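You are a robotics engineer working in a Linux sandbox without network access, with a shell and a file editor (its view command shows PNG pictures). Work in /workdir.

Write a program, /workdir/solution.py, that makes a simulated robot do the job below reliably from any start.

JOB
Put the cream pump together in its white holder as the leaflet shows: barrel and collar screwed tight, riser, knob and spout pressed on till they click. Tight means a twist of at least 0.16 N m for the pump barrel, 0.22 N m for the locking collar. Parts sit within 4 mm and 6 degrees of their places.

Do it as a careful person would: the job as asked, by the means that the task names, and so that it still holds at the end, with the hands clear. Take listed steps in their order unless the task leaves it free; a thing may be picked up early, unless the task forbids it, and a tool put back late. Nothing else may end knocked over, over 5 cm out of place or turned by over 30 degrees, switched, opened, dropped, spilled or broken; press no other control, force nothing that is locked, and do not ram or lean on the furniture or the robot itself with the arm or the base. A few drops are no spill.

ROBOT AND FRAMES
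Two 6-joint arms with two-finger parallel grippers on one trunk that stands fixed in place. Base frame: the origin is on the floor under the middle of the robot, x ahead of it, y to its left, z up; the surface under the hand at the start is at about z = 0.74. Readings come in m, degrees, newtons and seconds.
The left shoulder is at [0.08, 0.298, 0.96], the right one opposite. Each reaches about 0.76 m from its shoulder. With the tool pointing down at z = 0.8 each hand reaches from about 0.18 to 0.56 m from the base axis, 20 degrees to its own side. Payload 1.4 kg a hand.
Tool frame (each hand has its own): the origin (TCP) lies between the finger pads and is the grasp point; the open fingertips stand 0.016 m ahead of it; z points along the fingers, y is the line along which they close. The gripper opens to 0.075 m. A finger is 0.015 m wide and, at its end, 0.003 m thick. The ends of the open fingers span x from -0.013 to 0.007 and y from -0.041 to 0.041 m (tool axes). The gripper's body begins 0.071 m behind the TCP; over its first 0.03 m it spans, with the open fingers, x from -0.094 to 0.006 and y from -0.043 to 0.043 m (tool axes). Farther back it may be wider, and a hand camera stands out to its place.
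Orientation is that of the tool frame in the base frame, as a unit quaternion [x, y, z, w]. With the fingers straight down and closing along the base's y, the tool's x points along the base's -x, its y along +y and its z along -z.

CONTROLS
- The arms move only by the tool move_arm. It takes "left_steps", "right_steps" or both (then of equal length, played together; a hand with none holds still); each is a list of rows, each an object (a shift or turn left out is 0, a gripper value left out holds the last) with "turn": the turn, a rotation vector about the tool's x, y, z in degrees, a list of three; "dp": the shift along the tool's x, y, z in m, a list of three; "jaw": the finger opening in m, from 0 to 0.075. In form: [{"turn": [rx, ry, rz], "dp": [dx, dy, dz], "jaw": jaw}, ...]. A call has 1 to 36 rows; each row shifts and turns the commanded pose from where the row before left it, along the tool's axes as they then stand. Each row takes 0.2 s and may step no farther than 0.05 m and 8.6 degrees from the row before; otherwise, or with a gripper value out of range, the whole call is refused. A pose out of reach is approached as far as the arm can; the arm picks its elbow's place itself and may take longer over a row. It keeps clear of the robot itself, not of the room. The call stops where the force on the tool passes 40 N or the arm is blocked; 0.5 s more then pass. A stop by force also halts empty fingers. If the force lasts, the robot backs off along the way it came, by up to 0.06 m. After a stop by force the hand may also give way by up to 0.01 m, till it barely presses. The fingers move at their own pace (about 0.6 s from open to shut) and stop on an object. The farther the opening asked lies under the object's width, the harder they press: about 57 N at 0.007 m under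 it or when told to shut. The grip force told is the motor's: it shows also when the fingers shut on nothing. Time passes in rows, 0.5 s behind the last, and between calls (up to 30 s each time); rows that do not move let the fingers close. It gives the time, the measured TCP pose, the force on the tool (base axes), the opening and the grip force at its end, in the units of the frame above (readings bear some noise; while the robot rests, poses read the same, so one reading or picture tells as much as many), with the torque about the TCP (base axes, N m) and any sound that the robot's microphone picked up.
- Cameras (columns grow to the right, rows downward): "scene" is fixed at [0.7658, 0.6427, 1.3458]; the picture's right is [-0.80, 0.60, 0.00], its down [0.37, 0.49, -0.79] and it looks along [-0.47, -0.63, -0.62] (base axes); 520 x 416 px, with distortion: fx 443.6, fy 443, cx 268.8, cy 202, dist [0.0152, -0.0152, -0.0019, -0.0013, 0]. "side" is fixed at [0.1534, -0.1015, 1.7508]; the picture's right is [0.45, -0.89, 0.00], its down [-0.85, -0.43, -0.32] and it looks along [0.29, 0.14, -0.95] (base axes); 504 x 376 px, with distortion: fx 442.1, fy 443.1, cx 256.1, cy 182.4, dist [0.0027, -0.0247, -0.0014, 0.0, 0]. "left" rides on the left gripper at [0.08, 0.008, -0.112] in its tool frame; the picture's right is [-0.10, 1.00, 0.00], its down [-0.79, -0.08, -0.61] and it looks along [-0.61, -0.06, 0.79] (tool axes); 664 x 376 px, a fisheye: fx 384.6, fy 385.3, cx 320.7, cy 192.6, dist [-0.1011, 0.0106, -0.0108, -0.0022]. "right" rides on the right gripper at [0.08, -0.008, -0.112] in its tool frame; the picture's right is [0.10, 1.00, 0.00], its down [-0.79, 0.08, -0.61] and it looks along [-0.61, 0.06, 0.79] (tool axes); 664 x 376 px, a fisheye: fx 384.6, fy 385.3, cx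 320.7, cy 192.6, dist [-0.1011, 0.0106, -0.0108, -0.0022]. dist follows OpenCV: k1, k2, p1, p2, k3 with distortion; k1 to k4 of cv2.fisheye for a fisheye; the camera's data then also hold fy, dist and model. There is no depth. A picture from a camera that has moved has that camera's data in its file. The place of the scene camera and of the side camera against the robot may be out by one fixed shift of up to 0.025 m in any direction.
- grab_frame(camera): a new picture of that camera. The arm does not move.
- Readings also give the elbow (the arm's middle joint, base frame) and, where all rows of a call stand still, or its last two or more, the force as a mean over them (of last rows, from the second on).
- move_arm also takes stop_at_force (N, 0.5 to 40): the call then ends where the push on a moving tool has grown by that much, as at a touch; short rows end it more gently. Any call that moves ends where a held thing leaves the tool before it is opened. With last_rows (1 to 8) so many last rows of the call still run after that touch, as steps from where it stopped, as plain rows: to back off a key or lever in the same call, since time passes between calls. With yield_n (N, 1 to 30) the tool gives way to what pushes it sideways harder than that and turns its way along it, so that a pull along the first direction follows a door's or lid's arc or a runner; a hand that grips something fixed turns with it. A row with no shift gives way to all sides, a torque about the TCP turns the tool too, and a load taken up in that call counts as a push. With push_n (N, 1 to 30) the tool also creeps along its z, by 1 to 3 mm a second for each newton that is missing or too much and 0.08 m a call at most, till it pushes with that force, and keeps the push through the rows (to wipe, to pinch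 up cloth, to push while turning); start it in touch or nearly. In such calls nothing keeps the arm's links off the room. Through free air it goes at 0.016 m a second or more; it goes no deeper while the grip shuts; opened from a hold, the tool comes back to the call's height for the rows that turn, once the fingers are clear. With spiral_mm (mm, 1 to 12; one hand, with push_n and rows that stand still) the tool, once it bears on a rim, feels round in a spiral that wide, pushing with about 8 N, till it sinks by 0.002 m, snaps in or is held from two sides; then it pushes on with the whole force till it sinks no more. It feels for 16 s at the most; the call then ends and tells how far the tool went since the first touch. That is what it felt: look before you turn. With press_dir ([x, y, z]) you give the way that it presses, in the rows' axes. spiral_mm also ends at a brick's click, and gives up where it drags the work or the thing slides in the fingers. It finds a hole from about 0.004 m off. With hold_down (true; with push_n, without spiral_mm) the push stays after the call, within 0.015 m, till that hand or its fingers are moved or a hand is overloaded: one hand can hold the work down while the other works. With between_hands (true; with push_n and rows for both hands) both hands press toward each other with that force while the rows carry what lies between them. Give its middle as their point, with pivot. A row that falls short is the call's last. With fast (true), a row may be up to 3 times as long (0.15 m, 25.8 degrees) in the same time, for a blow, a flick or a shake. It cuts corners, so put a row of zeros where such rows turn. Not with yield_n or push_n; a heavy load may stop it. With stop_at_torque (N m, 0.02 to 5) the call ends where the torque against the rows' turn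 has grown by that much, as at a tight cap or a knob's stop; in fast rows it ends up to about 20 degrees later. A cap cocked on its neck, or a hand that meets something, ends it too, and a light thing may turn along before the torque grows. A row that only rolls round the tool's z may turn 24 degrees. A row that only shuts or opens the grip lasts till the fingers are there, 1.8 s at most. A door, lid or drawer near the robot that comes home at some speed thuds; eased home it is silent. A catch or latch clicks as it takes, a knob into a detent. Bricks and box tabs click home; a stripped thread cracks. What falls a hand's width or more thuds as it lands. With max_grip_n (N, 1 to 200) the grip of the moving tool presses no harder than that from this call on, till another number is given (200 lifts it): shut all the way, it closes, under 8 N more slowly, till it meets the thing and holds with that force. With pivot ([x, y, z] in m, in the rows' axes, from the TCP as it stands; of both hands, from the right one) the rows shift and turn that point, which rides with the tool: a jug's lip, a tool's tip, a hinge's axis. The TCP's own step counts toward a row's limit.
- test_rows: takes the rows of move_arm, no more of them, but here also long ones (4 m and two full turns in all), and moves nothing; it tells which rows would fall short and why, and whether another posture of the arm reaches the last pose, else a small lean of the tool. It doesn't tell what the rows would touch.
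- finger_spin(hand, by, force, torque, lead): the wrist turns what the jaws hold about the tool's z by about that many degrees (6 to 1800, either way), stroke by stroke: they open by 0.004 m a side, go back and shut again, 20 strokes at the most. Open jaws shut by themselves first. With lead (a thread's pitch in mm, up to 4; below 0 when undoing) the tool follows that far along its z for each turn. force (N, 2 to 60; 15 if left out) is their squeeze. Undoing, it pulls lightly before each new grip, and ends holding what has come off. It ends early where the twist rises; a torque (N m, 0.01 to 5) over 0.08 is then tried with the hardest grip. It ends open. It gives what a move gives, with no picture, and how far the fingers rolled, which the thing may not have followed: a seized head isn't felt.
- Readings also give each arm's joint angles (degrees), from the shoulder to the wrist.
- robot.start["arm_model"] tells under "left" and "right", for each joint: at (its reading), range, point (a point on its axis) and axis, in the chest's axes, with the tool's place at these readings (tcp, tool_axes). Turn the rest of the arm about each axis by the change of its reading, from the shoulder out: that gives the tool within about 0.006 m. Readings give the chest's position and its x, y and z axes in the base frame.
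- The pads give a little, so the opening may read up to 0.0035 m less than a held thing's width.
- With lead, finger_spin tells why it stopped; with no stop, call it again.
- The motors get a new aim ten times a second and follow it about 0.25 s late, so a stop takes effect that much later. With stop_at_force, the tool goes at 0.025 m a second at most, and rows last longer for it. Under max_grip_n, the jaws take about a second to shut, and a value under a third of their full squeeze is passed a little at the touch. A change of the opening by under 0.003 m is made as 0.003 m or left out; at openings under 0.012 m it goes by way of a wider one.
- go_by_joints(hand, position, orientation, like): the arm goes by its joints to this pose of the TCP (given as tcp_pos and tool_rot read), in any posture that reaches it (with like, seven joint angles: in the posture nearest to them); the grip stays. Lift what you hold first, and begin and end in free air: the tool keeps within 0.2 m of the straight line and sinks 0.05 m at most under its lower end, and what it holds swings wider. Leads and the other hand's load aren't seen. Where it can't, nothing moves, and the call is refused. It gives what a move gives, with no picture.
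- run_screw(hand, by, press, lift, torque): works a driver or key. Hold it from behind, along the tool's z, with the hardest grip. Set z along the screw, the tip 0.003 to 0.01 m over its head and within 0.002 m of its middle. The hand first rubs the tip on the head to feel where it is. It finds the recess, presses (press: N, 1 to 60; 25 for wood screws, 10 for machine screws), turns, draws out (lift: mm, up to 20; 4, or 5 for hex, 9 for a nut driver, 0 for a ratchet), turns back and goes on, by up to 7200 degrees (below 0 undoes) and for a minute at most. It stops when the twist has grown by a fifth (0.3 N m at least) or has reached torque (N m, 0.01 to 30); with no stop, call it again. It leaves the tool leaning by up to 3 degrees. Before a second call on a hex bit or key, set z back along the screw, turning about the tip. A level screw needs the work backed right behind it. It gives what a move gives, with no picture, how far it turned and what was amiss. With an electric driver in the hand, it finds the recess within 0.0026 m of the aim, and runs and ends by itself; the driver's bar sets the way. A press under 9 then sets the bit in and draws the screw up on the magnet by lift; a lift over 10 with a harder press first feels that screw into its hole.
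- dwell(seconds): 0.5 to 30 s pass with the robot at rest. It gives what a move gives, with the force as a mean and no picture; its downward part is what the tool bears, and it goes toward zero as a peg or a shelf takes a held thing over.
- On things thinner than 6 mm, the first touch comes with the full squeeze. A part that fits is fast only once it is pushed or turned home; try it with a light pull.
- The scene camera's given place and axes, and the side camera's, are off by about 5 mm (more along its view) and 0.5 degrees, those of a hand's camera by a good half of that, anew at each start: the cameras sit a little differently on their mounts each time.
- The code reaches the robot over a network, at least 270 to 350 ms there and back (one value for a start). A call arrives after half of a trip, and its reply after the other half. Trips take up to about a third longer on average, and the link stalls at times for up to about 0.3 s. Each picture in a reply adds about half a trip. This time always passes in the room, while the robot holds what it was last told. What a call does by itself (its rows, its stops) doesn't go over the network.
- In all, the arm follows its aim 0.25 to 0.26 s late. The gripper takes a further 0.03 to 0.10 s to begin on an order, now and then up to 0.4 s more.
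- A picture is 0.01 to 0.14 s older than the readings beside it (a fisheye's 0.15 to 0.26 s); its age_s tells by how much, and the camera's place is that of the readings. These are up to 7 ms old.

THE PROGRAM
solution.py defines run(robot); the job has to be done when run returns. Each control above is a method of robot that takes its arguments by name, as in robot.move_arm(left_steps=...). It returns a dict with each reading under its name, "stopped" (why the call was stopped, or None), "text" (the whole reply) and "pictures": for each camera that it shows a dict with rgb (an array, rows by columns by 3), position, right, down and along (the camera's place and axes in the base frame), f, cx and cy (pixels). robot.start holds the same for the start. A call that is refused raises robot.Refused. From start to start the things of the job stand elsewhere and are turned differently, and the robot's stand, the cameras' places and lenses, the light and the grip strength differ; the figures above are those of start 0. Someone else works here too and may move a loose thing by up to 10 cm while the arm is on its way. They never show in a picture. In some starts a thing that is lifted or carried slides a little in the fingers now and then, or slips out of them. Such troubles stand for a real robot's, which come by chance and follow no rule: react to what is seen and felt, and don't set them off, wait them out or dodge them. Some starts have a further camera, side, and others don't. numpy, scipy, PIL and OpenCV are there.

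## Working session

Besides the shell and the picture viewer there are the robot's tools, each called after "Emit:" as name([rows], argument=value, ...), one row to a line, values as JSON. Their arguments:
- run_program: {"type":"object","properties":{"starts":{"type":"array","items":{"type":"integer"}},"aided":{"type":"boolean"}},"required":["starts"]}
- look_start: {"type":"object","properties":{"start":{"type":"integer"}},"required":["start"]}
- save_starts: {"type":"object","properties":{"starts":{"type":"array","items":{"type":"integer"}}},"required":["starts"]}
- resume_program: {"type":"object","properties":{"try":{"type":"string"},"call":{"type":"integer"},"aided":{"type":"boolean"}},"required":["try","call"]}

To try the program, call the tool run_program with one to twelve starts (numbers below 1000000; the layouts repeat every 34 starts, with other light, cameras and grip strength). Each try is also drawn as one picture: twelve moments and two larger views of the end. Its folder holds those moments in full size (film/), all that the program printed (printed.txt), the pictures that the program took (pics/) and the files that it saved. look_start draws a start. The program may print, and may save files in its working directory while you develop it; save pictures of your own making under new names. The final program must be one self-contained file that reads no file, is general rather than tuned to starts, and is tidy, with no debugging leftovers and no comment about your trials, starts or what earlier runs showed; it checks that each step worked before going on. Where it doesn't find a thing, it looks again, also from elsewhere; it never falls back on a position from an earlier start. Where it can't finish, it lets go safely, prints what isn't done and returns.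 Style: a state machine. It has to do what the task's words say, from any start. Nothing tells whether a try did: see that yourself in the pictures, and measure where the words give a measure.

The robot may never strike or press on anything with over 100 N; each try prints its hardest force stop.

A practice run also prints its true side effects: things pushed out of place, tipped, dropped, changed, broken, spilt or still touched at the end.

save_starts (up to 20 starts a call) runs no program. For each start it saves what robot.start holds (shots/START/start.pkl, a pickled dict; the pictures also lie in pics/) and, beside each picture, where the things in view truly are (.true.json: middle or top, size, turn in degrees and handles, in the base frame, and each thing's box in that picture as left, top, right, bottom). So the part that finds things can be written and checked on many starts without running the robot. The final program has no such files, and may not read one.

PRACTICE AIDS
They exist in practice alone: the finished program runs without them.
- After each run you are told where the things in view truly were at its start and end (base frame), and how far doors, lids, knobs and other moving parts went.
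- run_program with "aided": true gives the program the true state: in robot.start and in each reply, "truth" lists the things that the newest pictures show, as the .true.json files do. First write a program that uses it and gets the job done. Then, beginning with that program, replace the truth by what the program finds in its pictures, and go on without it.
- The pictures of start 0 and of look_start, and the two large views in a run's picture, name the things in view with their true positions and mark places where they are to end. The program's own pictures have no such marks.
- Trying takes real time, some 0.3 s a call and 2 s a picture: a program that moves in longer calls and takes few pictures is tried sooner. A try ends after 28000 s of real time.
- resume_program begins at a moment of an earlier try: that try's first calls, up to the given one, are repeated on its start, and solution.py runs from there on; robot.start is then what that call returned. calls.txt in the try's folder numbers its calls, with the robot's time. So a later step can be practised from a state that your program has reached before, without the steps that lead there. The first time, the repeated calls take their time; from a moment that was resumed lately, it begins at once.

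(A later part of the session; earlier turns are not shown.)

```bash
cd /workdir; cat src/00_head.py src/10_shapes.py src/15_models.py
```

```text
"""Assembles the cream pump in its holder.

The hand cameras find the parts by matching the edges of their known shapes. One Kalman filter
holds the poses of all things together with the errors of the arms and of the camera mounts. A
state machine takes the parts in the leaflet's order, and checks each one before it goes on.
"""
import itertools
from dataclasses import dataclass
from functools import lru_cache

import cv2
import numpy as np
from scipy.linalg import block_diag
from scipy.spatial import ConvexHull
from scipy.spatial.transform import Rotation

MM = 0.001
DEG = np.pi / 180
TABLE = 0.74
EX, EY, EZ = np.eye(3)


# ---------------------------------------------------------------------------------------------
# Poses are 4 x 4 matrices. A twist is a small turn (3) and a shift (3) in a pose's own axes.
# ---------------------------------------------------------------------------------------------

def pose(turn=None, shift=None):
    result = np.eye(4)
    if turn is not None:
        result[:3, :3] = turn
    if shift is not None:
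        result[:3, 3] = shift
    return result


def shifted(x=0.0, y=0.0, z=0.0):
    return pose(shift=(x, y, z))


def turned(axis, angle):
    return pose(cv2.Rodrigues(np.asarray(axis, float) * angle)[0])


def inverse(frame):
    return pose(frame[:3, :3].T, -frame[:3, :3].T @ frame[:3, 3])


def carry(frame, points):
    return np.asarray(points, float) @ frame[:3, :3].T + frame[:3, 3]


def carry_all(frames, points):
    return points @ frames[:, :3, :3].transpose(0, 2, 1) + frames[:, None, :3, 3]


def from_twist(twist):
    return pose(cv2.Rodrigues(np.array(twist[:3], float))[0], twist[3:])


def to_twist(frame):
    return np.r_[Rotation.from_matrix(frame[:3, :3]).as_rotvec(), frame[:3, 3]]


def adjoint(frame):
    """Takes a twist in the axes of `frame` to the axes that `frame` is given in."""
    result = np.zeros((6, 6))
    result[:3, :3] = result[3:, 3:] = frame[:3, :3]
    result[3:, :3] = np.cross(frame[:3, 3], frame[:3, :3].T).T
    return result


def length(vectors):
    return np.sqrt((np.asarray(vectors) ** 2).sum(-1))


def unit(vectors):
    return vectors / (length(vectors)[..., None] + 1e-12)


def angle_between(a, b):
    return np.arctan2(length(np.cross(a, b)), np.dot(a, b))


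def swing(a, b):
    """The shortest turn that takes direction a to direction b."""
    return turned(unit(np.cross(a, b)), angle_between(a, b))


def heading(vector):
    return np.arctan2(vector[1], vector[0])


def wrapped(angle):
    return (angle + np.pi) % (2 * np.pi) - np.pi


def blend(start, end, share):
    return start @ from_twist(to_twist(inverse(start) @ end) * share)


def about(point, turn):
    """A turn about a point of the base frame."""
    return shifted(*point) @ turn @ shifted(*-np.asarray(point))


# ---------------------------------------------------------------------------------------------
# Shapes: convex solids less cuts, dimensioned in millimetres.
# ---------------------------------------------------------------------------------------------

def along_line(start, end, step):
    count = max(1, round(length(end - start) / step))
    return start + (np.arange(count)[:, None] + 0.5) / count * (end - start)


def round_about(radius, step):
    count = max(12, round(2 * np.pi * radius / step))
    angles = (np.arange(count) + 0.5) / count * 2 * np.pi
    return np.c_[np.cos(angles), np.sin(angles), np.zeros(count)]


class Hull:
    """The convex solid between two quadrilaterals with matching corners."""

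    def __init__(self, lower, upper):
        lower, upper = np.array(lower, float) * MM, np.array(upper, float) * MM
        self.corners = np.vstack([lower, upper])
        self.planes = np.unique(ConvexHull(self.corners).equations.round(8), axis=0)
        self.lines = [*zip(lower, np.roll(lower, 1, 0)), *zip(upper, np.roll(upper, 1, 0)),
                      *zip(lower, upper)]

    def distance(self, points):
        return (points @ self.planes[:, :3].T + self.planes[:, 3]).max(-1)

    def crossing(self, eye, rays):
        """How far along each ray it enters and leaves the solid."""
        rate = rays @ self.planes[:, :3].T + 1e-12
        reach = -(self.planes[:, :3] @ eye + self.planes[:, 3]) / rate
        return np.where(rate < 0, reach, -np.inf).max(1), np.where(rate > 0, reach, np.inf).min(1)

    def edges(self, step):
        """Points on the sharp edges, with the direction of the edge."""
        runs = [(along_line(a, b, step), unit(b - a)) for a, b in self.lines]
        return np.vstack([np.c_[points, np.tile(way, (len(points), 1))] for points, way in runs])

    def limbs(self, eye, step):
        """Points where a curved face turns away from the eye, with direction and normal."""
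        return np.empty((0, 9))

    def skin(self, step):
        grid = self.corners[[0, 1, 3, 2, 4, 5, 7, 6]].reshape(2, 2, 2, 3)
        for axis in range(3):
            start, end = np.split(grid, 2, axis)
            count = 2 + int(length(end - start).max() / step)
            grid = np.concatenate(np.linspace(start, end, count), axis)
        outside = np.ones(grid.shape[:3], bool)
        outside[1:-1, 1:-1, 1:-1] = False
        return grid[outside]


class Cylinder:
    def __init__(self, diameter, start, end):
        start, end = np.array(start, float) * MM, np.array(end, float) * MM
        self.radius, self.height = diameter * MM / 2, length(end - start)
        self.frame = pose(shift=start) @ swing(EZ, unit(end - start))
        self.back = inverse(self.frame)

    def distance(self, points):
        local = carry(self.back, points)
        out = length(local[..., :2]) - self.radius
        beyond = abs(local[..., 2] - self.height / 2) - self.height / 2
        return np.where((out > 0) & (beyond > 0), np.hypot(out, beyond), np.maximum(out, beyond))

    def crossing(self, eye, rays):
        eye, rays = carry(self.back, eye), rays @ self.frame[:3, :3] + 1e-12
        spread = (rays[:, :2] ** 2).sum(1)
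        middle = -(rays[:, :2] @ eye[:2]) / spread
        half = np.sqrt(np.maximum(middle ** 2 - (eye[:2] @ eye[:2] - self.radius ** 2) / spread, 0))
        ends = (np.array([[0], [self.height]]) - eye[2]) / rays[:, 2]
        return np.maximum(middle - half, ends.min(0)), np.minimum(middle + half, ends.max(0))

    def edges(self, step):
        ring = round_about(self.radius, step)
        ways = np.cross(EZ, ring) @ self.frame[:3, :3].T
        return np.vstack([np.c_[carry(self.frame, ring * self.radius + EZ * z), ways]
                          for z in (0, self.height)])

    def limbs(self, eye, step):
        eye = carry(self.back, eye)
        if length(eye[:2]) <= self.radius:
            return np.empty((0, 9))
        angles = heading(eye) + np.arccos(self.radius / length(eye[:2])) * np.array([-1, 1])
        axis = along_line(0 * EZ, EZ * self.height, step)
        normals = np.repeat(np.c_[np.cos(angles), np.sin(angles), [0, 0]], len(axis), 0)
        points = carry(self.frame, np.tile(axis, (2, 1)) + normals * self.radius)
        return np.c_[points, np.tile(self.frame[:3, 2], (len(points), 1)),
                     normals @ self.frame[:3, :3].T]

    def skin(self, step):
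        ring = round_about(self.radius, step) * self.radius
        levels = np.linspace(0, self.height, 2 + int(self.height / step))
        return carry(self.frame, np.vstack([ring + EZ * z for z in levels]))


class Sphere:
    def __init__(self, diameter, height):
        self.radius, self.centre = diameter * MM / 2, EZ * height * MM

    def distance(self, points):
        return length(points - self.centre) - self.radius

    def crossing(self, eye, rays):
        eye, spread = eye - self.centre, (rays ** 2).sum(1)
        middle = -(rays @ eye) / spread
        half = np.sqrt(np.maximum(middle ** 2 - (eye @ eye - self.radius ** 2) / spread, 0))
        return middle - half, middle + half

    def edges(self, step):
        return np.empty((0, 6))

    def limbs(self, eye, step):
        toward = unit(eye - self.centre)
        ring = carry(swing(EZ, toward), round_about(self.radius, step))
        normals = unit(ring + toward * self.radius / length(eye - self.centre))
        return np.c_[self.centre + normals * self.radius, np.cross(toward, ring), normals]

    def skin(self, step):
        return self.centre + self.radius * np.vstack([round_about(self.radius, step), EZ, -EZ])


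def rectangle(x0, x1, y0, y1, z):
    return [(x0, y0, z), (x1, y0, z), (x1, y1, z), (x0, y1, z)]


def box(x0, x1, y0, y1, z0, z1):
    return Hull(rectangle(x0, x1, y0, y1, z0), rectangle(x0, x1, y0, y1, z1))


def post(diameter, z0, z1, x=0.0, y=0.0):
    return Cylinder(diameter, (x, y, z0), (x, y, z1))


@dataclass
class Outline:
    """Edge points as one eye sees them, in the shape's own axes."""
    points: np.ndarray
    ways: np.ndarray        # along the edge
    normals: np.ndarray     # out of the shape
    outer: np.ndarray       # true where the background lies on the other side

    def __getitem__(self, keep):
        return Outline(self.points[keep], self.ways[keep], self.normals[keep], self.outer[keep])

    def __len__(self):
        return len(self.points)


class Shape:
    """`tone` tells how the shape stands out from its background. Cuts must not overlap."""

    def __init__(self, tone, solids, cuts=(), marks=(), step=2):
        self.tone, self.solids, self.cuts, self.step = tone, list(solids), list(cuts), step * MM
        self.skin = np.vstack([solid.skin(3 * self.step) for solid in self.solids])
        self.centre = (self.skin.min(0) + self.skin.max(0)) / 2
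        self.radius = length(self.skin - self.centre).max()
        self.creases = np.vstack([self.convex_edges(), *map(self.painted, marks)])

    def distance(self, points):
        result = np.min([solid.distance(points) for solid in self.solids], axis=0)
        for cut in self.cuts:
            result = np.maximum(result, -cut.distance(points))
        return result

    def convex_edges(self):
        """Those edges of the solids and cuts that have air on three sides in the whole."""
        edges = np.vstack([piece.edges(self.step) for piece in self.solids + self.cuts])
        across = unit(np.cross(edges[:, 3:], (0.3, 0.5, 0.8)))
        ring = round_about(1, 0.2)
        around = (ring[:, 0, None, None] * across
                  + ring[:, 1, None, None] * np.cross(edges[:, 3:], across))
        inside = self.distance(edges[:, :3] + 0.2 * MM * around) < 0
        normals = -unit((around * inside[..., None]).sum(0))
        return np.c_[edges, normals][(inside.mean(0) > 0.1) & (inside.mean(0) < 0.4)]

    def painted(self, band):
        """The borders of a band of another colour round a post."""
        edges = band.edges(self.step)
        outward = unit(np.cross(edges[:, 3:], EZ))
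        return np.c_[edges, unit(outward + 0.5 * unit(edges[:, 2:3] - edges[:, 2].mean()) * EZ)]

    def thickness(self, eye, rays, near, far):
        """How much of the shape each ray passes through between `near` and `far`."""
        total = np.zeros(len(rays))
        holes = [cut.crossing(eye, rays) for cut in self.cuts]
        for solid in self.solids:
            enter, leave = solid.crossing(eye, rays)
            enter, leave = np.maximum(enter, near), np.minimum(leave, far)
            total += np.maximum(leave - enter, 0)
            for start, end in holes:
                total -= np.maximum(np.minimum(leave, end) - np.maximum(enter, start), 0)
        return total * length(rays)

    def outline(self, eye):
        rows = np.vstack([self.creases] + [solid.limbs(eye, self.step) for solid in self.solids])
        points, ways, normals = rows[:, :3], rows[:, 3:6], rows[:, 6:]
        rays = points + 0.2 * MM * normals - eye
        seen = self.thickness(eye, rays, 0, 1) < 0.02 * MM
        outer = self.thickness(eye, rays, 1, 9) < 0.02 * MM
        return Outline(points, ways, normals, outer)[seen]


# The parts stand on z = 0. Holder, body and cover have x toward the riser's end.
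BARREL_X, RISER_X = -29.0, 35.0

HOLDER = Shape("plain", [box(-72, 72, -42.6, 42.6, -7, 0), box(-66.8, 8.8, -38.3, 38.3, 0, 10),
                         box(8.8, 66.8, -30.2, 30.2, 0, 10)],
               [box(-55.6, -2.4, -26.7, 26.7, 0, 10), box(-2.4, 55.6, -18.7, 18.7, 0, 10)], step=3)
POCKET = Shape("dark", [box(-58, 0, -29, 29, 9, 10), box(0, 58, -21, 21, 9, 10)], step=6)      # its mouth
BODY = Shape("dark", [box(-55, -3.2, -25.9, 25.9, 0, 20.2), box(-3.2, 55, -18, 18, 0, 20.2),
                      post(32.6, 20.2, 30.4, BARREL_X), post(31.8, 20.2, 41.5, RISER_X)],
             [post(16.3, 16, 30.4, BARREL_X), post(22.7, 22, 41.5, RISER_X)])
BALL = Shape("chrome", [Sphere(14, 7)], step=1.2)
BARREL = Shape("plain", [post(41.2, 0, 85.4), post(34.1, 85.4, 101)],
               [post(34, 0, 12), post(29.5, 12, 101)])
RISER = Shape("plain", [post(22, 0, 108.6), post(15.9, 108.6, 121.2)], [post(9.3, 0, 121.2)])
SPRING = Shape("coil", [post(24, 0, 55)])
PLUNGER = Shape("plain", [post(25.6, 0, 13.6), post(13.9, 13.6, 64.8), post(8, 64.8, 75)],
                marks=[post(25.6, 4.7, 8.8)])
COVER = Shape("plain", [box(-59.3, 60.7, -28.1, 28.1, 9.5, 12.9), box(-59.3, 60.7, -28.1, -25.3, 0, 9.5),
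                        box(-59.3, 60.7, 25.3, 28.1, 0, 9.5)],
              [post(34.9, 9.5, 12.9, BARREL_X), post(23.9, 9.5, 12.9, RISER_X)])
COLLAR = Shape("dark", [post(49.5, 0, 20.4)], [post(35, 0, 16.5), post(15.4, 16.5, 20.4)])
KNOB = Shape("red", [post(28.6, 0, 14.2), post(35.3, 14.2, 22.3)])
SPOUT = Shape("dark", [post(24.4, 0, 27.4), Cylinder(10.3, (0, 0, 22), (0, -52.6, 22)),
                       Cylinder(10.3, (0, -50.6, 22), (0, -56, 15.4)), post(10.3, 7.6, 17.4, 0, -56)])

PLATE = box(-120, 120, -100, 100, -8, 0)
BOARD = Shape("blue", [PLATE], step=6)
LEFT_RESTS = Shape("plain", [post(14, 0, 16, 65, 57), post(37, 0, 8, -10, 57),
                             post(14, 0, 8, -85, 57), post(14, 0, 8, -85, 17)],
                   [post(28, 0, 8, -10, 57)])
RIGHT_RESTS = Shape("plain", [post(31, 0, 20, 0, 50), post(22, 0, 16, 75, 75),
                              box(65, 85, 35, 41, 0, 31)])
SCREWS = Shape("plain", [post(8, -1, 0.5, 66, y) for y in (-36.6, 36.6)])
LEAFLET = Shape("plain", [Hull(rectangle(-210, 210, -96, 96, 0), rectangle(-210, 210, -2, 2, 265))],
                step=12)
CHEST = Shape("dark", [box(0, 170, -440, 440, 850, 895)], step=12)
NECK = Shape("dark", [post(100, 895, 1300)], step=12)
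NEIGHBOUR = Shape("plain", [box(200, 900, -150, 150, 740, 850)], step=50)       # the work of others


def finger(side, opening=0.0):
    """The solids of one finger in the tool's axes."""
    levels = [(-6.1, 5.9, 0, 2.75, 16), (-28.7, 5.5, 0.7, 7.6, -9.8), (-39.1, 5.3, 1.6, 12.3, -21),
              (-57.4, 6, 3.2, 17.1, -34), (-95, 6.7, 3.2, 22.2, -48.5), (-95, 7.4, 4, 24.9, -62)]
    faces = [rectangle(x0, x1, side * (y0 + opening / 2), side * (y1 + opening / 2), z)
             for x0, x1, y0, y1, z in levels]
    return [Hull(a, b) for a, b in zip(faces, faces[1:])]


FINGERS = {side: Shape("dark", finger(side), step=3) for side in (-1, 1)}
FINGERTIPS = {side: finger(side)[0].skin(3.5 * MM) for side in (-1, 1)}
PALM = Shape("dark", [box(-96, 8, -56, 56, -88, -60), post(62, -200, -88, -44)], step=6)
CAMERA = Shape("dark", [box(-14, 70, -10, 10, -126, -112), box(64, 98, -20, 20, -132, -98)], step=4)
LINKS = {1: Shape("plain", [post(90, 70, 290)], step=15),
         2: Shape("plain", [Cylinder(90, (-30, 0, 0), (-60, 0, 245))], step=12),
         3: Shape("dark", [box(-92, 34, -36, 36, -34, 106)], step=8)}
```

```bash
cd /workdir; cat src/20_camera.py src/25_fit.py src/30_belief.py
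```

```text
# ---------------------------------------------------------------------------------------------
# Pictures, and the fit of a shape's outline to them.
# ---------------------------------------------------------------------------------------------

class Lens:
    def __init__(self, data):
        self.focal = np.array([data["f"], data["fy"]])
        self.centre = np.array([data["cx"], data["cy"]])
        self.bend = np.r_[np.asarray(data["dist"])[::-1], 1]
        self.size = np.array(np.shape(data["rgb"])[1::-1])

    def project(self, points):
        off_axis = length(points[..., :2]) + 1e-12
        angle = np.arctan2(off_axis, points[..., 2])
        radius = angle * np.polyval(self.bend, np.minimum(angle, 1.1) ** 2)
        return points[..., :2] * (radius / off_axis)[..., None] * self.focal + self.centre

    def ray(self, pixels):
        flat = (np.asarray(pixels, float) - self.centre) / self.focal
        angle = radius = length(flat)
        for _ in range(10):
            angle = radius / np.polyval(self.bend, np.minimum(angle, 1.1) ** 2)
        return np.concatenate([unit(flat) * np.sin(angle)[..., None], np.cos(angle)[..., None]], -1)

    def shows(self, pixels, margin=3):
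        within = ((pixels > margin) & (pixels < self.size - 1 - margin)).all(-1)
        return within & (length((pixels - self.centre) / self.focal) < 0.85)


class Picture(Lens):
    """A fisheye picture with the opening of the fingers in it."""

    def __init__(self, data, gap):
        super().__init__(data)
        self.rgb, self.gap = np.asarray(data["rgb"]), gap

    @property
    @lru_cache(maxsize=4)
    def slopes(self):
        """The colour gradients along the columns and rows, and the size of their grain."""
        smooth = cv2.GaussianBlur(self.rgb.astype(np.float32), (0, 0), 0.8)
        slopes = [cv2.Scharr(smooth, -1, dx, 1 - dx, scale=1 / 32) for dx in (1, 0)]
        unclipped = (smooth.max(2) < 245) & (smooth.max(2) > 50)
        return *slopes, float(np.median(abs(slopes[0][unclipped])))


def sample(image, pixels):
    if not len(pixels):
        return np.zeros(pixels.shape[:-1] + image.shape[2:], image.dtype)
    flat = pixels.reshape(len(pixels), -1, 2).astype(np.float32)
    values = cv2.remap(image, flat, None, cv2.INTER_LINEAR, borderMode=cv2.BORDER_REPLICATE)
    return values.reshape(pixels.shape[:-1] + image.shape[2:])


# The change of colour on leaving a shape of that tone.
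LEAVING = {"dark": (0.33, 0.33, 0.33), "blue": (0.7, 0, -0.7), "red": (-0.3, 0.55, 0.4)}


class Trace:
    """An outline laid over a picture, with the likeliest edges across each of its points."""
    CHOICES = 4

    def __init__(self, picture, shape, outline, relative):
        self.picture, self.shape, self.outline = picture, shape, outline
        points = carry(relative, outline.points)
        self.pixels = picture.project(points)
        self.scale = picture.focal[0] / length(carry(relative, shape.centre))
        moves = np.stack([picture.project(points + 1e-4 * axis) - self.pixels
                          for axis in relative[:3, :3].T], 1) / 1e-4
        self.stride = np.einsum("nkp,nk->np", moves, outline.ways) * shape.step
        across = unit(self.stride[:, ::-1] * (1, -1))
        outward = np.einsum("nkp,nk,np->n", moves, outline.normals, across)
        self.across = across * np.where(outward < 0, -1, 1)[:, None]
        rate = np.einsum("nkp,np->nk", moves, self.across)
        self.jacobian = np.c_[np.cross(outline.points, rate), rate]
        self.weights = np.minimum(length(self.stride) / 8, 1)
        if shape.tone in LEAVING:
            self.weights *= np.where(outline.outer, 1, 0.4)
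        elif shape.tone == "coil":
            self.weights *= outline.outer

    def slopes(self, offsets, strides):
        """The colour gradients across and along each point, at offsets across and strides along."""
        pixels = (self.pixels[:, None, None] + self.across[:, None, None] * offsets[:, None]
                  + self.stride[:, None, None] * np.array(strides)[:, None, None])
        gx, gy = (sample(image, pixels) for image in self.picture.slopes[:2])
        nx, ny = self.across.T[..., None, None, None]
        return gx * nx + gy * ny, gy * nx - gx * ny

    def contrast(self, offsets):
        """The strength of an edge of the expected kind at these offsets across each point."""
        normal, sideways = (slope.mean(1) for slope in self.slopes(offsets, (-0.4, 0, 0.4)))
        strength = length(normal) / 3 ** 0.5
        if self.shape.tone == "coil":
            return self.coil_contrast(offsets, strength)
        if self.shape.tone in LEAVING:
            strength = np.where(self.outline.outer[:, None], normal @ LEAVING[self.shape.tone], strength)
        return strength - 0.7 * length(sideways) / 3 ** 0.5

    def coil_contrast(self, offsets, strength):
        """A spring ends where its turns do: it is busy within and calm without."""
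        turns = abs(self.slopes(offsets, np.linspace(-1.7, 1.7, 9))[1].mean(-1)).mean(1)
        sides = -14 * np.gradient(np.sqrt(turns + self.picture.slopes[2]), offsets, axis=1)
        beyond = np.max([abs(self.slopes(offsets + gap, (0,))[0].mean((1, 3)))
                         for gap in 3 + np.arange(5) * MM * self.scale], 0)
        ends = (strength - beyond) * self.outline.outer[:, None]
        return np.where(abs(self.outline.ways[:, 2:]) > 0.5, sides, ends)

    def search(self, reach):
        offsets = np.arange(-reach - 1.5, reach + 1.6, 0.5)
        contrast = np.maximum(self.contrast(offsets), 0)
        before, here, after = contrast[:, :-2], contrast[:, 1:-1], contrast[:, 2:]
        peaks = np.where((here > before) & (here >= after), here, 0)
        places = offsets[1:-1] + 0.25 * (before - after) / np.minimum(before - 2 * here + after, -1e-6)
        faint = 0.8 + 2 * self.picture.slopes[2]
        merit = peaks ** 2 / (peaks ** 2 + faint ** 2) * (0.6 + 0.4 * peaks / (peaks + 4 * faint))
        best = np.argsort(-merit, 1)[:, :self.CHOICES]
        self.merits = np.take_along_axis(merit, best, 1)
        self.offsets = np.where(self.merits > 0, np.take_along_axis(places, best, 1), 0)

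    def affinity(self, twists, blur):
        misses = self.offsets - (twists @ self.jacobian.T)[..., None]
        return self.merits * np.exp(-0.5 * (misses / blur) ** 2)

    def pull(self, twists, blur):
        """The normal equations that draw each of these twists toward the edges near it."""
        share = self.affinity(twists, blur) ** 2
        share *= self.weights[:, None] / (share.sum(-1, keepdims=True) + 0.05) / blur ** 2
        return ((self.jacobian.T * share.sum(-1)[:, None]) @ self.jacobian,
                (share * self.offsets).sum(-1) @ self.jacobian)

    def support(self, twists, blur=1.2):
        """The weight of the points that lie on an edge."""
        return self.affinity(twists, blur).max(-1) @ self.weights


@dataclass
class Fit:
    relative: np.ndarray        # the shape's pose in the camera's frame
    information: np.ndarray
    support: float              # how much of the outline lies on edges
    expected: float             # how much of it is in view

    @property
    def share(self):
        return self.support / (self.expected + 0.5)


# Against these backdrops a shape's edges would be taken for the backdrop's own.
BACKDROPS = {SPRING: BARREL, BODY: POCKET}


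def seen_outline(picture, shape, relative, screens):
    """The outline less what is out of the picture, or behind or against the screens (shape, pose)."""
    outline = shape.outline(inverse(relative)[:3, 3])
    points = carry(relative, outline.points + 0.3 * MM * outline.normals)
    keep = picture.shows(picture.project(points))
    for screen, place in screens:
        centre = carry(place, screen.centre)
        near = keep & (length(np.cross(unit(points), centre)) < screen.radius)
        if near.any():
            far = 2 if screen is BACKDROPS.get(shape) else 1
            hidden = screen.thickness(inverse(place)[:3, 3], points[near] @ place[:3, :3], 0, far)
            keep[near] = (hidden < 0.02 * MM) | (screen is POCKET) & ~outline.outer[near]
    return outline[keep]


def trace_of(picture, shape, relative, screens):
    return Trace(picture, shape, seen_outline(picture, shape, relative, screens), relative)


def fit_outlines(guesses, prior):
    """The poses at which some shapes lie best on the edges in pictures. Each guess is a picture, a
    shape, its pose and its screens, and `prior` is the joint covariance of the poses' twists."""
    stiffness, root = np.linalg.inv(prior), np.linalg.cholesky(prior)
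    parts = [slice(6 * index, 6 * index + 6) for index in range(len(guesses))]
    draws = np.random.default_rng(0).normal(size=(150, len(prior)))
    draws[0], twist = 0, np.zeros(len(prior))
    for stage in range(3):
        traces = [trace_of(picture, shape, relative @ from_twist(twist[part]), screens)
                  for (picture, shape, relative, screens), part in zip(guesses, parts)]
        doubt = np.concatenate([length(trace.jacobian @ root[part]) for trace, part in zip(traces, parts)])
        reach = np.clip(2.5 * np.percentile(doubt, 80) / 4 ** stage, 3, 45) if len(doubt) else 3
        for trace in traces:
            trace.search(reach)
        steps = draws[:int(reach * 5) - 14] @ root.T / 4 ** stage
        for blur in np.geomspace(max(1.2, reach / 7), 0.7, 6 if len(steps) > 1 else 3):
            information, pull = np.zeros((len(steps), *prior.shape)), np.zeros(steps.shape)
            for trace, part in zip(traces, parts):
                information[:, part, part], pull[:, part] = trace.pull(steps[:, part], blur)
            steps = np.linalg.solve(information + stiffness, (pull - stiffness @ twist)[..., None])[..., 0]
        support = np.array([trace.support(steps[:, part]) for trace, part in zip(traces, parts)])
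        best = np.argmax(support.sum(0) - 0.5 * (((twist + steps) @ stiffness) * (twist + steps)).sum(1))
        for part in parts:
            twist[part] = to_twist(from_twist(twist[part]) @ from_twist(steps[best, part]))
        if reach == 3:
            break
    return [Fit(guess[2] @ from_twist(twist[part]), information[best, part, part], found, trace.weights.sum())
            for guess, part, found, trace in zip(guesses, parts, support[:, best], traces)]


def slack_of(shape, relative):
    """What the fit of a shape may be wrong by as a whole, as its model isn't exact."""
    toward = inverse(relative)[:3, 3] - shape.centre
    slack = np.diag(spread(0.25, 0.15) ** 2)
    slack[3:, 3:] += np.outer(toward, toward) * (0.25 * MM / shape.radius) ** 2
    return slack * (16 if shape.tone == "coil" else 1)


# ---------------------------------------------------------------------------------------------
# What the robot believes: a tree of uncertain frames under one Kalman filter.
# ---------------------------------------------------------------------------------------------

def spread(turn, shift):
    """Standard deviations of a twist, from degrees and millimetres (one value or three each)."""
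    return np.r_[np.broadcast_to(turn, 3) * DEG, np.broadcast_to(shift, 3) * MM]


def seen(origin, target):
    return inverse(origin.pose()) @ target.pose()


class Belief:
    def __init__(self):
        self.covariance = np.zeros((0, 0))
        self.members = []

    def enrol(self, member, deviations):
        size = len(self.covariance)
        self.covariance = np.pad(self.covariance, (0, len(deviations)))
        self.covariance[size:, size:] = np.diag(np.square(deviations))
        self.members.append(member)
        return slice(size, size + len(deviations))

    def dismiss(self, count):
        """Forgets the members that came last."""
        del self.members[len(self.members) - count:]
        size = self.members[-1].part.stop
        self.covariance = self.covariance[:size, :size].copy()

    def rewrite(self, part, rows, noise):
        """Makes a part of the state a linear function of the old state, plus noise."""
        self.covariance[part] = rows @ self.covariance
        self.covariance[:, part] = self.covariance @ rows.T
        self.covariance[part, part] += noise

    def rows(self, part):
        return np.eye(part.stop - part.start, len(self.covariance), part.start)

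    @staticmethod
    def between(origin, target):
        """The pose of one frame in another, and how it depends on the state."""
        relative = seen(origin, target)
        return relative, target.jacobian() - adjoint(inverse(relative)) @ origin.jacobian()

    def constrain(self, rows, deviation):
        """Takes in that these functions of the state are right to within `deviation`."""
        cross = self.covariance @ rows.T
        self.covariance -= cross @ np.linalg.solve(rows @ cross + deviation ** 2 * np.eye(len(rows)), cross.T)

    def observe(self, pairs, fits, slack, wobble):
        """Takes in fits of one frame's pose in another. `slack` is the covariance of what the fits
        may be wrong by, and `wobble` one of the state that is added if they come as a surprise."""
        information = block_diag(*(fit.information for fit in fits))
        rows = np.vstack([self.between(*pair)[1] for pair in pairs])

        def misses():
            return np.concatenate([to_twist(inverse(seen(*pair)) @ fit.relative)
                                   for pair, fit in zip(pairs, fits)])

        for scale in (0, 1, 4, 16):
            cross = (self.covariance + scale * wobble) @ rows.T
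            gain = np.linalg.solve(np.eye(len(rows)) + information @ (rows @ cross + slack), information)
            if misses() @ gain @ misses() < 10 + 1.5 * len(rows):
                break
        moved = np.zeros(len(cross))
        for _ in range(2):
            step = cross @ gain @ (misses() + rows @ moved) - moved
            moved += step
            for member in self.members:
                member.nudge(step[member.part])
        shrink = cross @ gain @ cross.T
        self.covariance += scale * wobble - (shrink + shrink.T) / 2


class Frame:
    def __init__(self, belief, parent, local, deviations):
        self.belief, self.parent, self.local = belief, parent, local
        self.part = belief.enrol(self, deviations)

    def pose(self):
        return self.parent.pose() @ self.local if self.parent else self.local

    def jacobian(self):
        rows = self.belief.rows(self.part)
        return rows + adjoint(inverse(self.local)) @ self.parent.jacobian() if self.parent else rows

    def nudge(self, step):
        self.local = self.local @ from_twist(step)

    def reset(self, parent, local):
        """Puts the frame somewhere new and forgets what was known of it."""
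        self.parent, self.local = parent, local
        self.belief.rewrite(self.part, 0 * self.belief.rows(self.part), 0)

    def attach(self, parent):
        """Hands the frame over to another parent where it stands."""
        local, rows = (self.belief.between(parent, self) if parent
                       else (self.pose(), self.jacobian()))
        self.parent, self.local = parent, local
        self.belief.rewrite(self.part, rows, 0)

    def turn_axes(self, turn):
        self.local = self.local @ turn
        self.belief.rewrite(self.part, adjoint(inverse(turn)) @ self.belief.rows(self.part), 0)

    def unseen_move(self, deviations, pivot):
        """The covariance of a move told in the axes of `pivot`, a pose in the base frame."""
        rates = self.belief.rows(self.part).T @ adjoint(inverse(self.pose()) @ pivot) * deviations
        return rates @ rates.T

    def loosen(self, deviations, pivot):
        self.belief.covariance += self.unseen_move(deviations, pivot)


class Thing(Frame):
    def __init__(self, belief, name, shape):
        super().__init__(belief, None, np.eye(4), np.zeros(6))
        self.name, self.shape, self.known, self.missed_at = name, shape, False, []

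    def lose(self):
        """It isn't where it was believed to be."""
        self.missed_at.append(self.pose())
        self.reset(None, self.pose())
        self.known = False

    def centre(self):
        return carry(self.pose(), self.shape.centre)

    def landmarks(self):
        return carry(self.pose(), self.shape.skin[::1 + len(self.shape.skin) // 30])

    def doubt(self, turn, shift):
        """Allows for a move about the thing's centre (degrees and millimetres, base axes)."""
        self.loosen(spread(turn, shift), shifted(*self.centre()))

    def straighten(self):
        """Turns the axes of a round thing about its own z so that x is level."""
        place = self.pose()
        if self.shape is BALL:
            self.turn_axes(about(BALL.centre, pose(place[:3, :3].T)))
        elif self.shape in SYMMETRIC:
            self.turn_axes(turned(EZ, np.arctan2(-place[2, 0], place[2, 1])))

    def held(self):
        return isinstance(self.parent, Hand)

    def height_doubt(self):
        return np.sqrt(np.diag(self.belief.covariance)[self.part][5])

    def wobble(self):
        """A small move that may have come about unseen."""
        if self.held():
            return self.unseen_move(spread((0.5, 1.5, 0.5), (0.7, 0.1, 0.7)), self.parent.pose())
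        return self.unseen_move(spread((0.3, 0.3, 1), (1, 1, 0.3)) * (self.shape is not HOLDER), shifted(*self.centre()))


# The arm: swing about the upright, shoulder, elbow, wrist pitch, wrist yaw and roll.
SHOULDER_OUT, UPPER_ARM, FOREARM, WRIST = 0.02, 0.264, np.hypot(0.06, 0.245), 0.0741
AXES = (2, 1, 1, 1, 0, 2)
ELBOW_BEND = np.arctan2(0.06, 0.245)
TOOL = np.array([0.044, 0, 0.1663])
LOWEST = np.array([-148, -88, 14, -85, -85, -118]) * DEG
HIGHEST = np.array([148, 118, 175, 85, 85, 118]) * DEG
STIFFNESS = np.array([6, 6, 8, 1.2, 0.4, 0.2]) / DEG       # N m per radian


class Kinematics:
    def __init__(self, base):
        self.base = base

    def links(self, joints):
        """A frame on the axis of each joint, turned with it, and last the tool's."""
        shifts = [0, EX * SHOULDER_OUT, EZ * UPPER_ARM, (-0.06, 0, 0.245), EZ * WRIST, 0]
        frames = [self.base]
        for axis, shift, angle in zip(AXES, shifts, np.moveaxis(joints, -1, 0)):
            step, i, j = np.tile(np.eye(4), angle.shape + (1, 1)), (axis + 1) % 3, (axis + 2) % 3
            step[..., i, i] = step[..., j, j] = np.cos(angle)
            step[..., j, i], step[..., i, j], step[..., :3, 3] = np.sin(angle), -np.sin(angle), shift
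            frames.append(frames[-1] @ step)
        return frames[1:] + [frames[-1] @ pose(shift=TOOL)]

    def forward(self, joints):
        return self.links(joints)[-1]

    def rates(self, joints):
        """The tool's twist for a turn of each joint."""
        *frames, tool = self.links(joints)
        frames = inverse(tool) @ np.array(frames)
        axes = frames[range(6), :3, AXES]
        return np.c_[axes, np.cross(frames[:, :3, 3], axes)].T

    def solve(self, tools, too_far=np.nan):
        """Joint angles for one tool pose or an array of them. `too_far` stands for the elbow's bend
        where there is none."""
        tools = inverse(self.base) @ tools
        turn = tools[..., :3, :3]
        x, y, z = np.moveaxis(tools[..., :3, 3] - turn @ TOOL, -1, 0)
        swung = np.arctan2(y, x)
        cos, sin = np.cos(swung)[..., None], np.sin(swung)[..., None]
        outward = cos * turn[..., 0, :] + sin * turn[..., 1, :]
        sideways = cos * turn[..., 1, :] - sin * turn[..., 0, :]
        pitch = np.arctan2(outward[..., 2], turn[..., 2, 2]) % (2 * np.pi)
        out = np.hypot(x, y) - SHOULDER_OUT - WRIST * np.sin(pitch)
        up = z - WRIST * np.cos(pitch)
        bend = (out ** 2 + up ** 2 - UPPER_ARM ** 2 - FOREARM ** 2) / (2 * UPPER_ARM * FOREARM)
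        bend = np.where(abs(bend) < 1, np.arccos(np.clip(bend, -1, 1)), too_far)
        shoulder = np.arctan2(out, up) - np.arctan2(FOREARM * np.sin(bend),
                                                    UPPER_ARM + FOREARM * np.cos(bend))
        elbow = bend + ELBOW_BEND
        return np.stack([swung, shoulder, elbow, pitch - shoulder - elbow,
                         -np.arcsin(np.clip(sideways[..., 2], -1, 1)),
                         np.arctan2(sideways[..., 0], sideways[..., 1])], -1)
```

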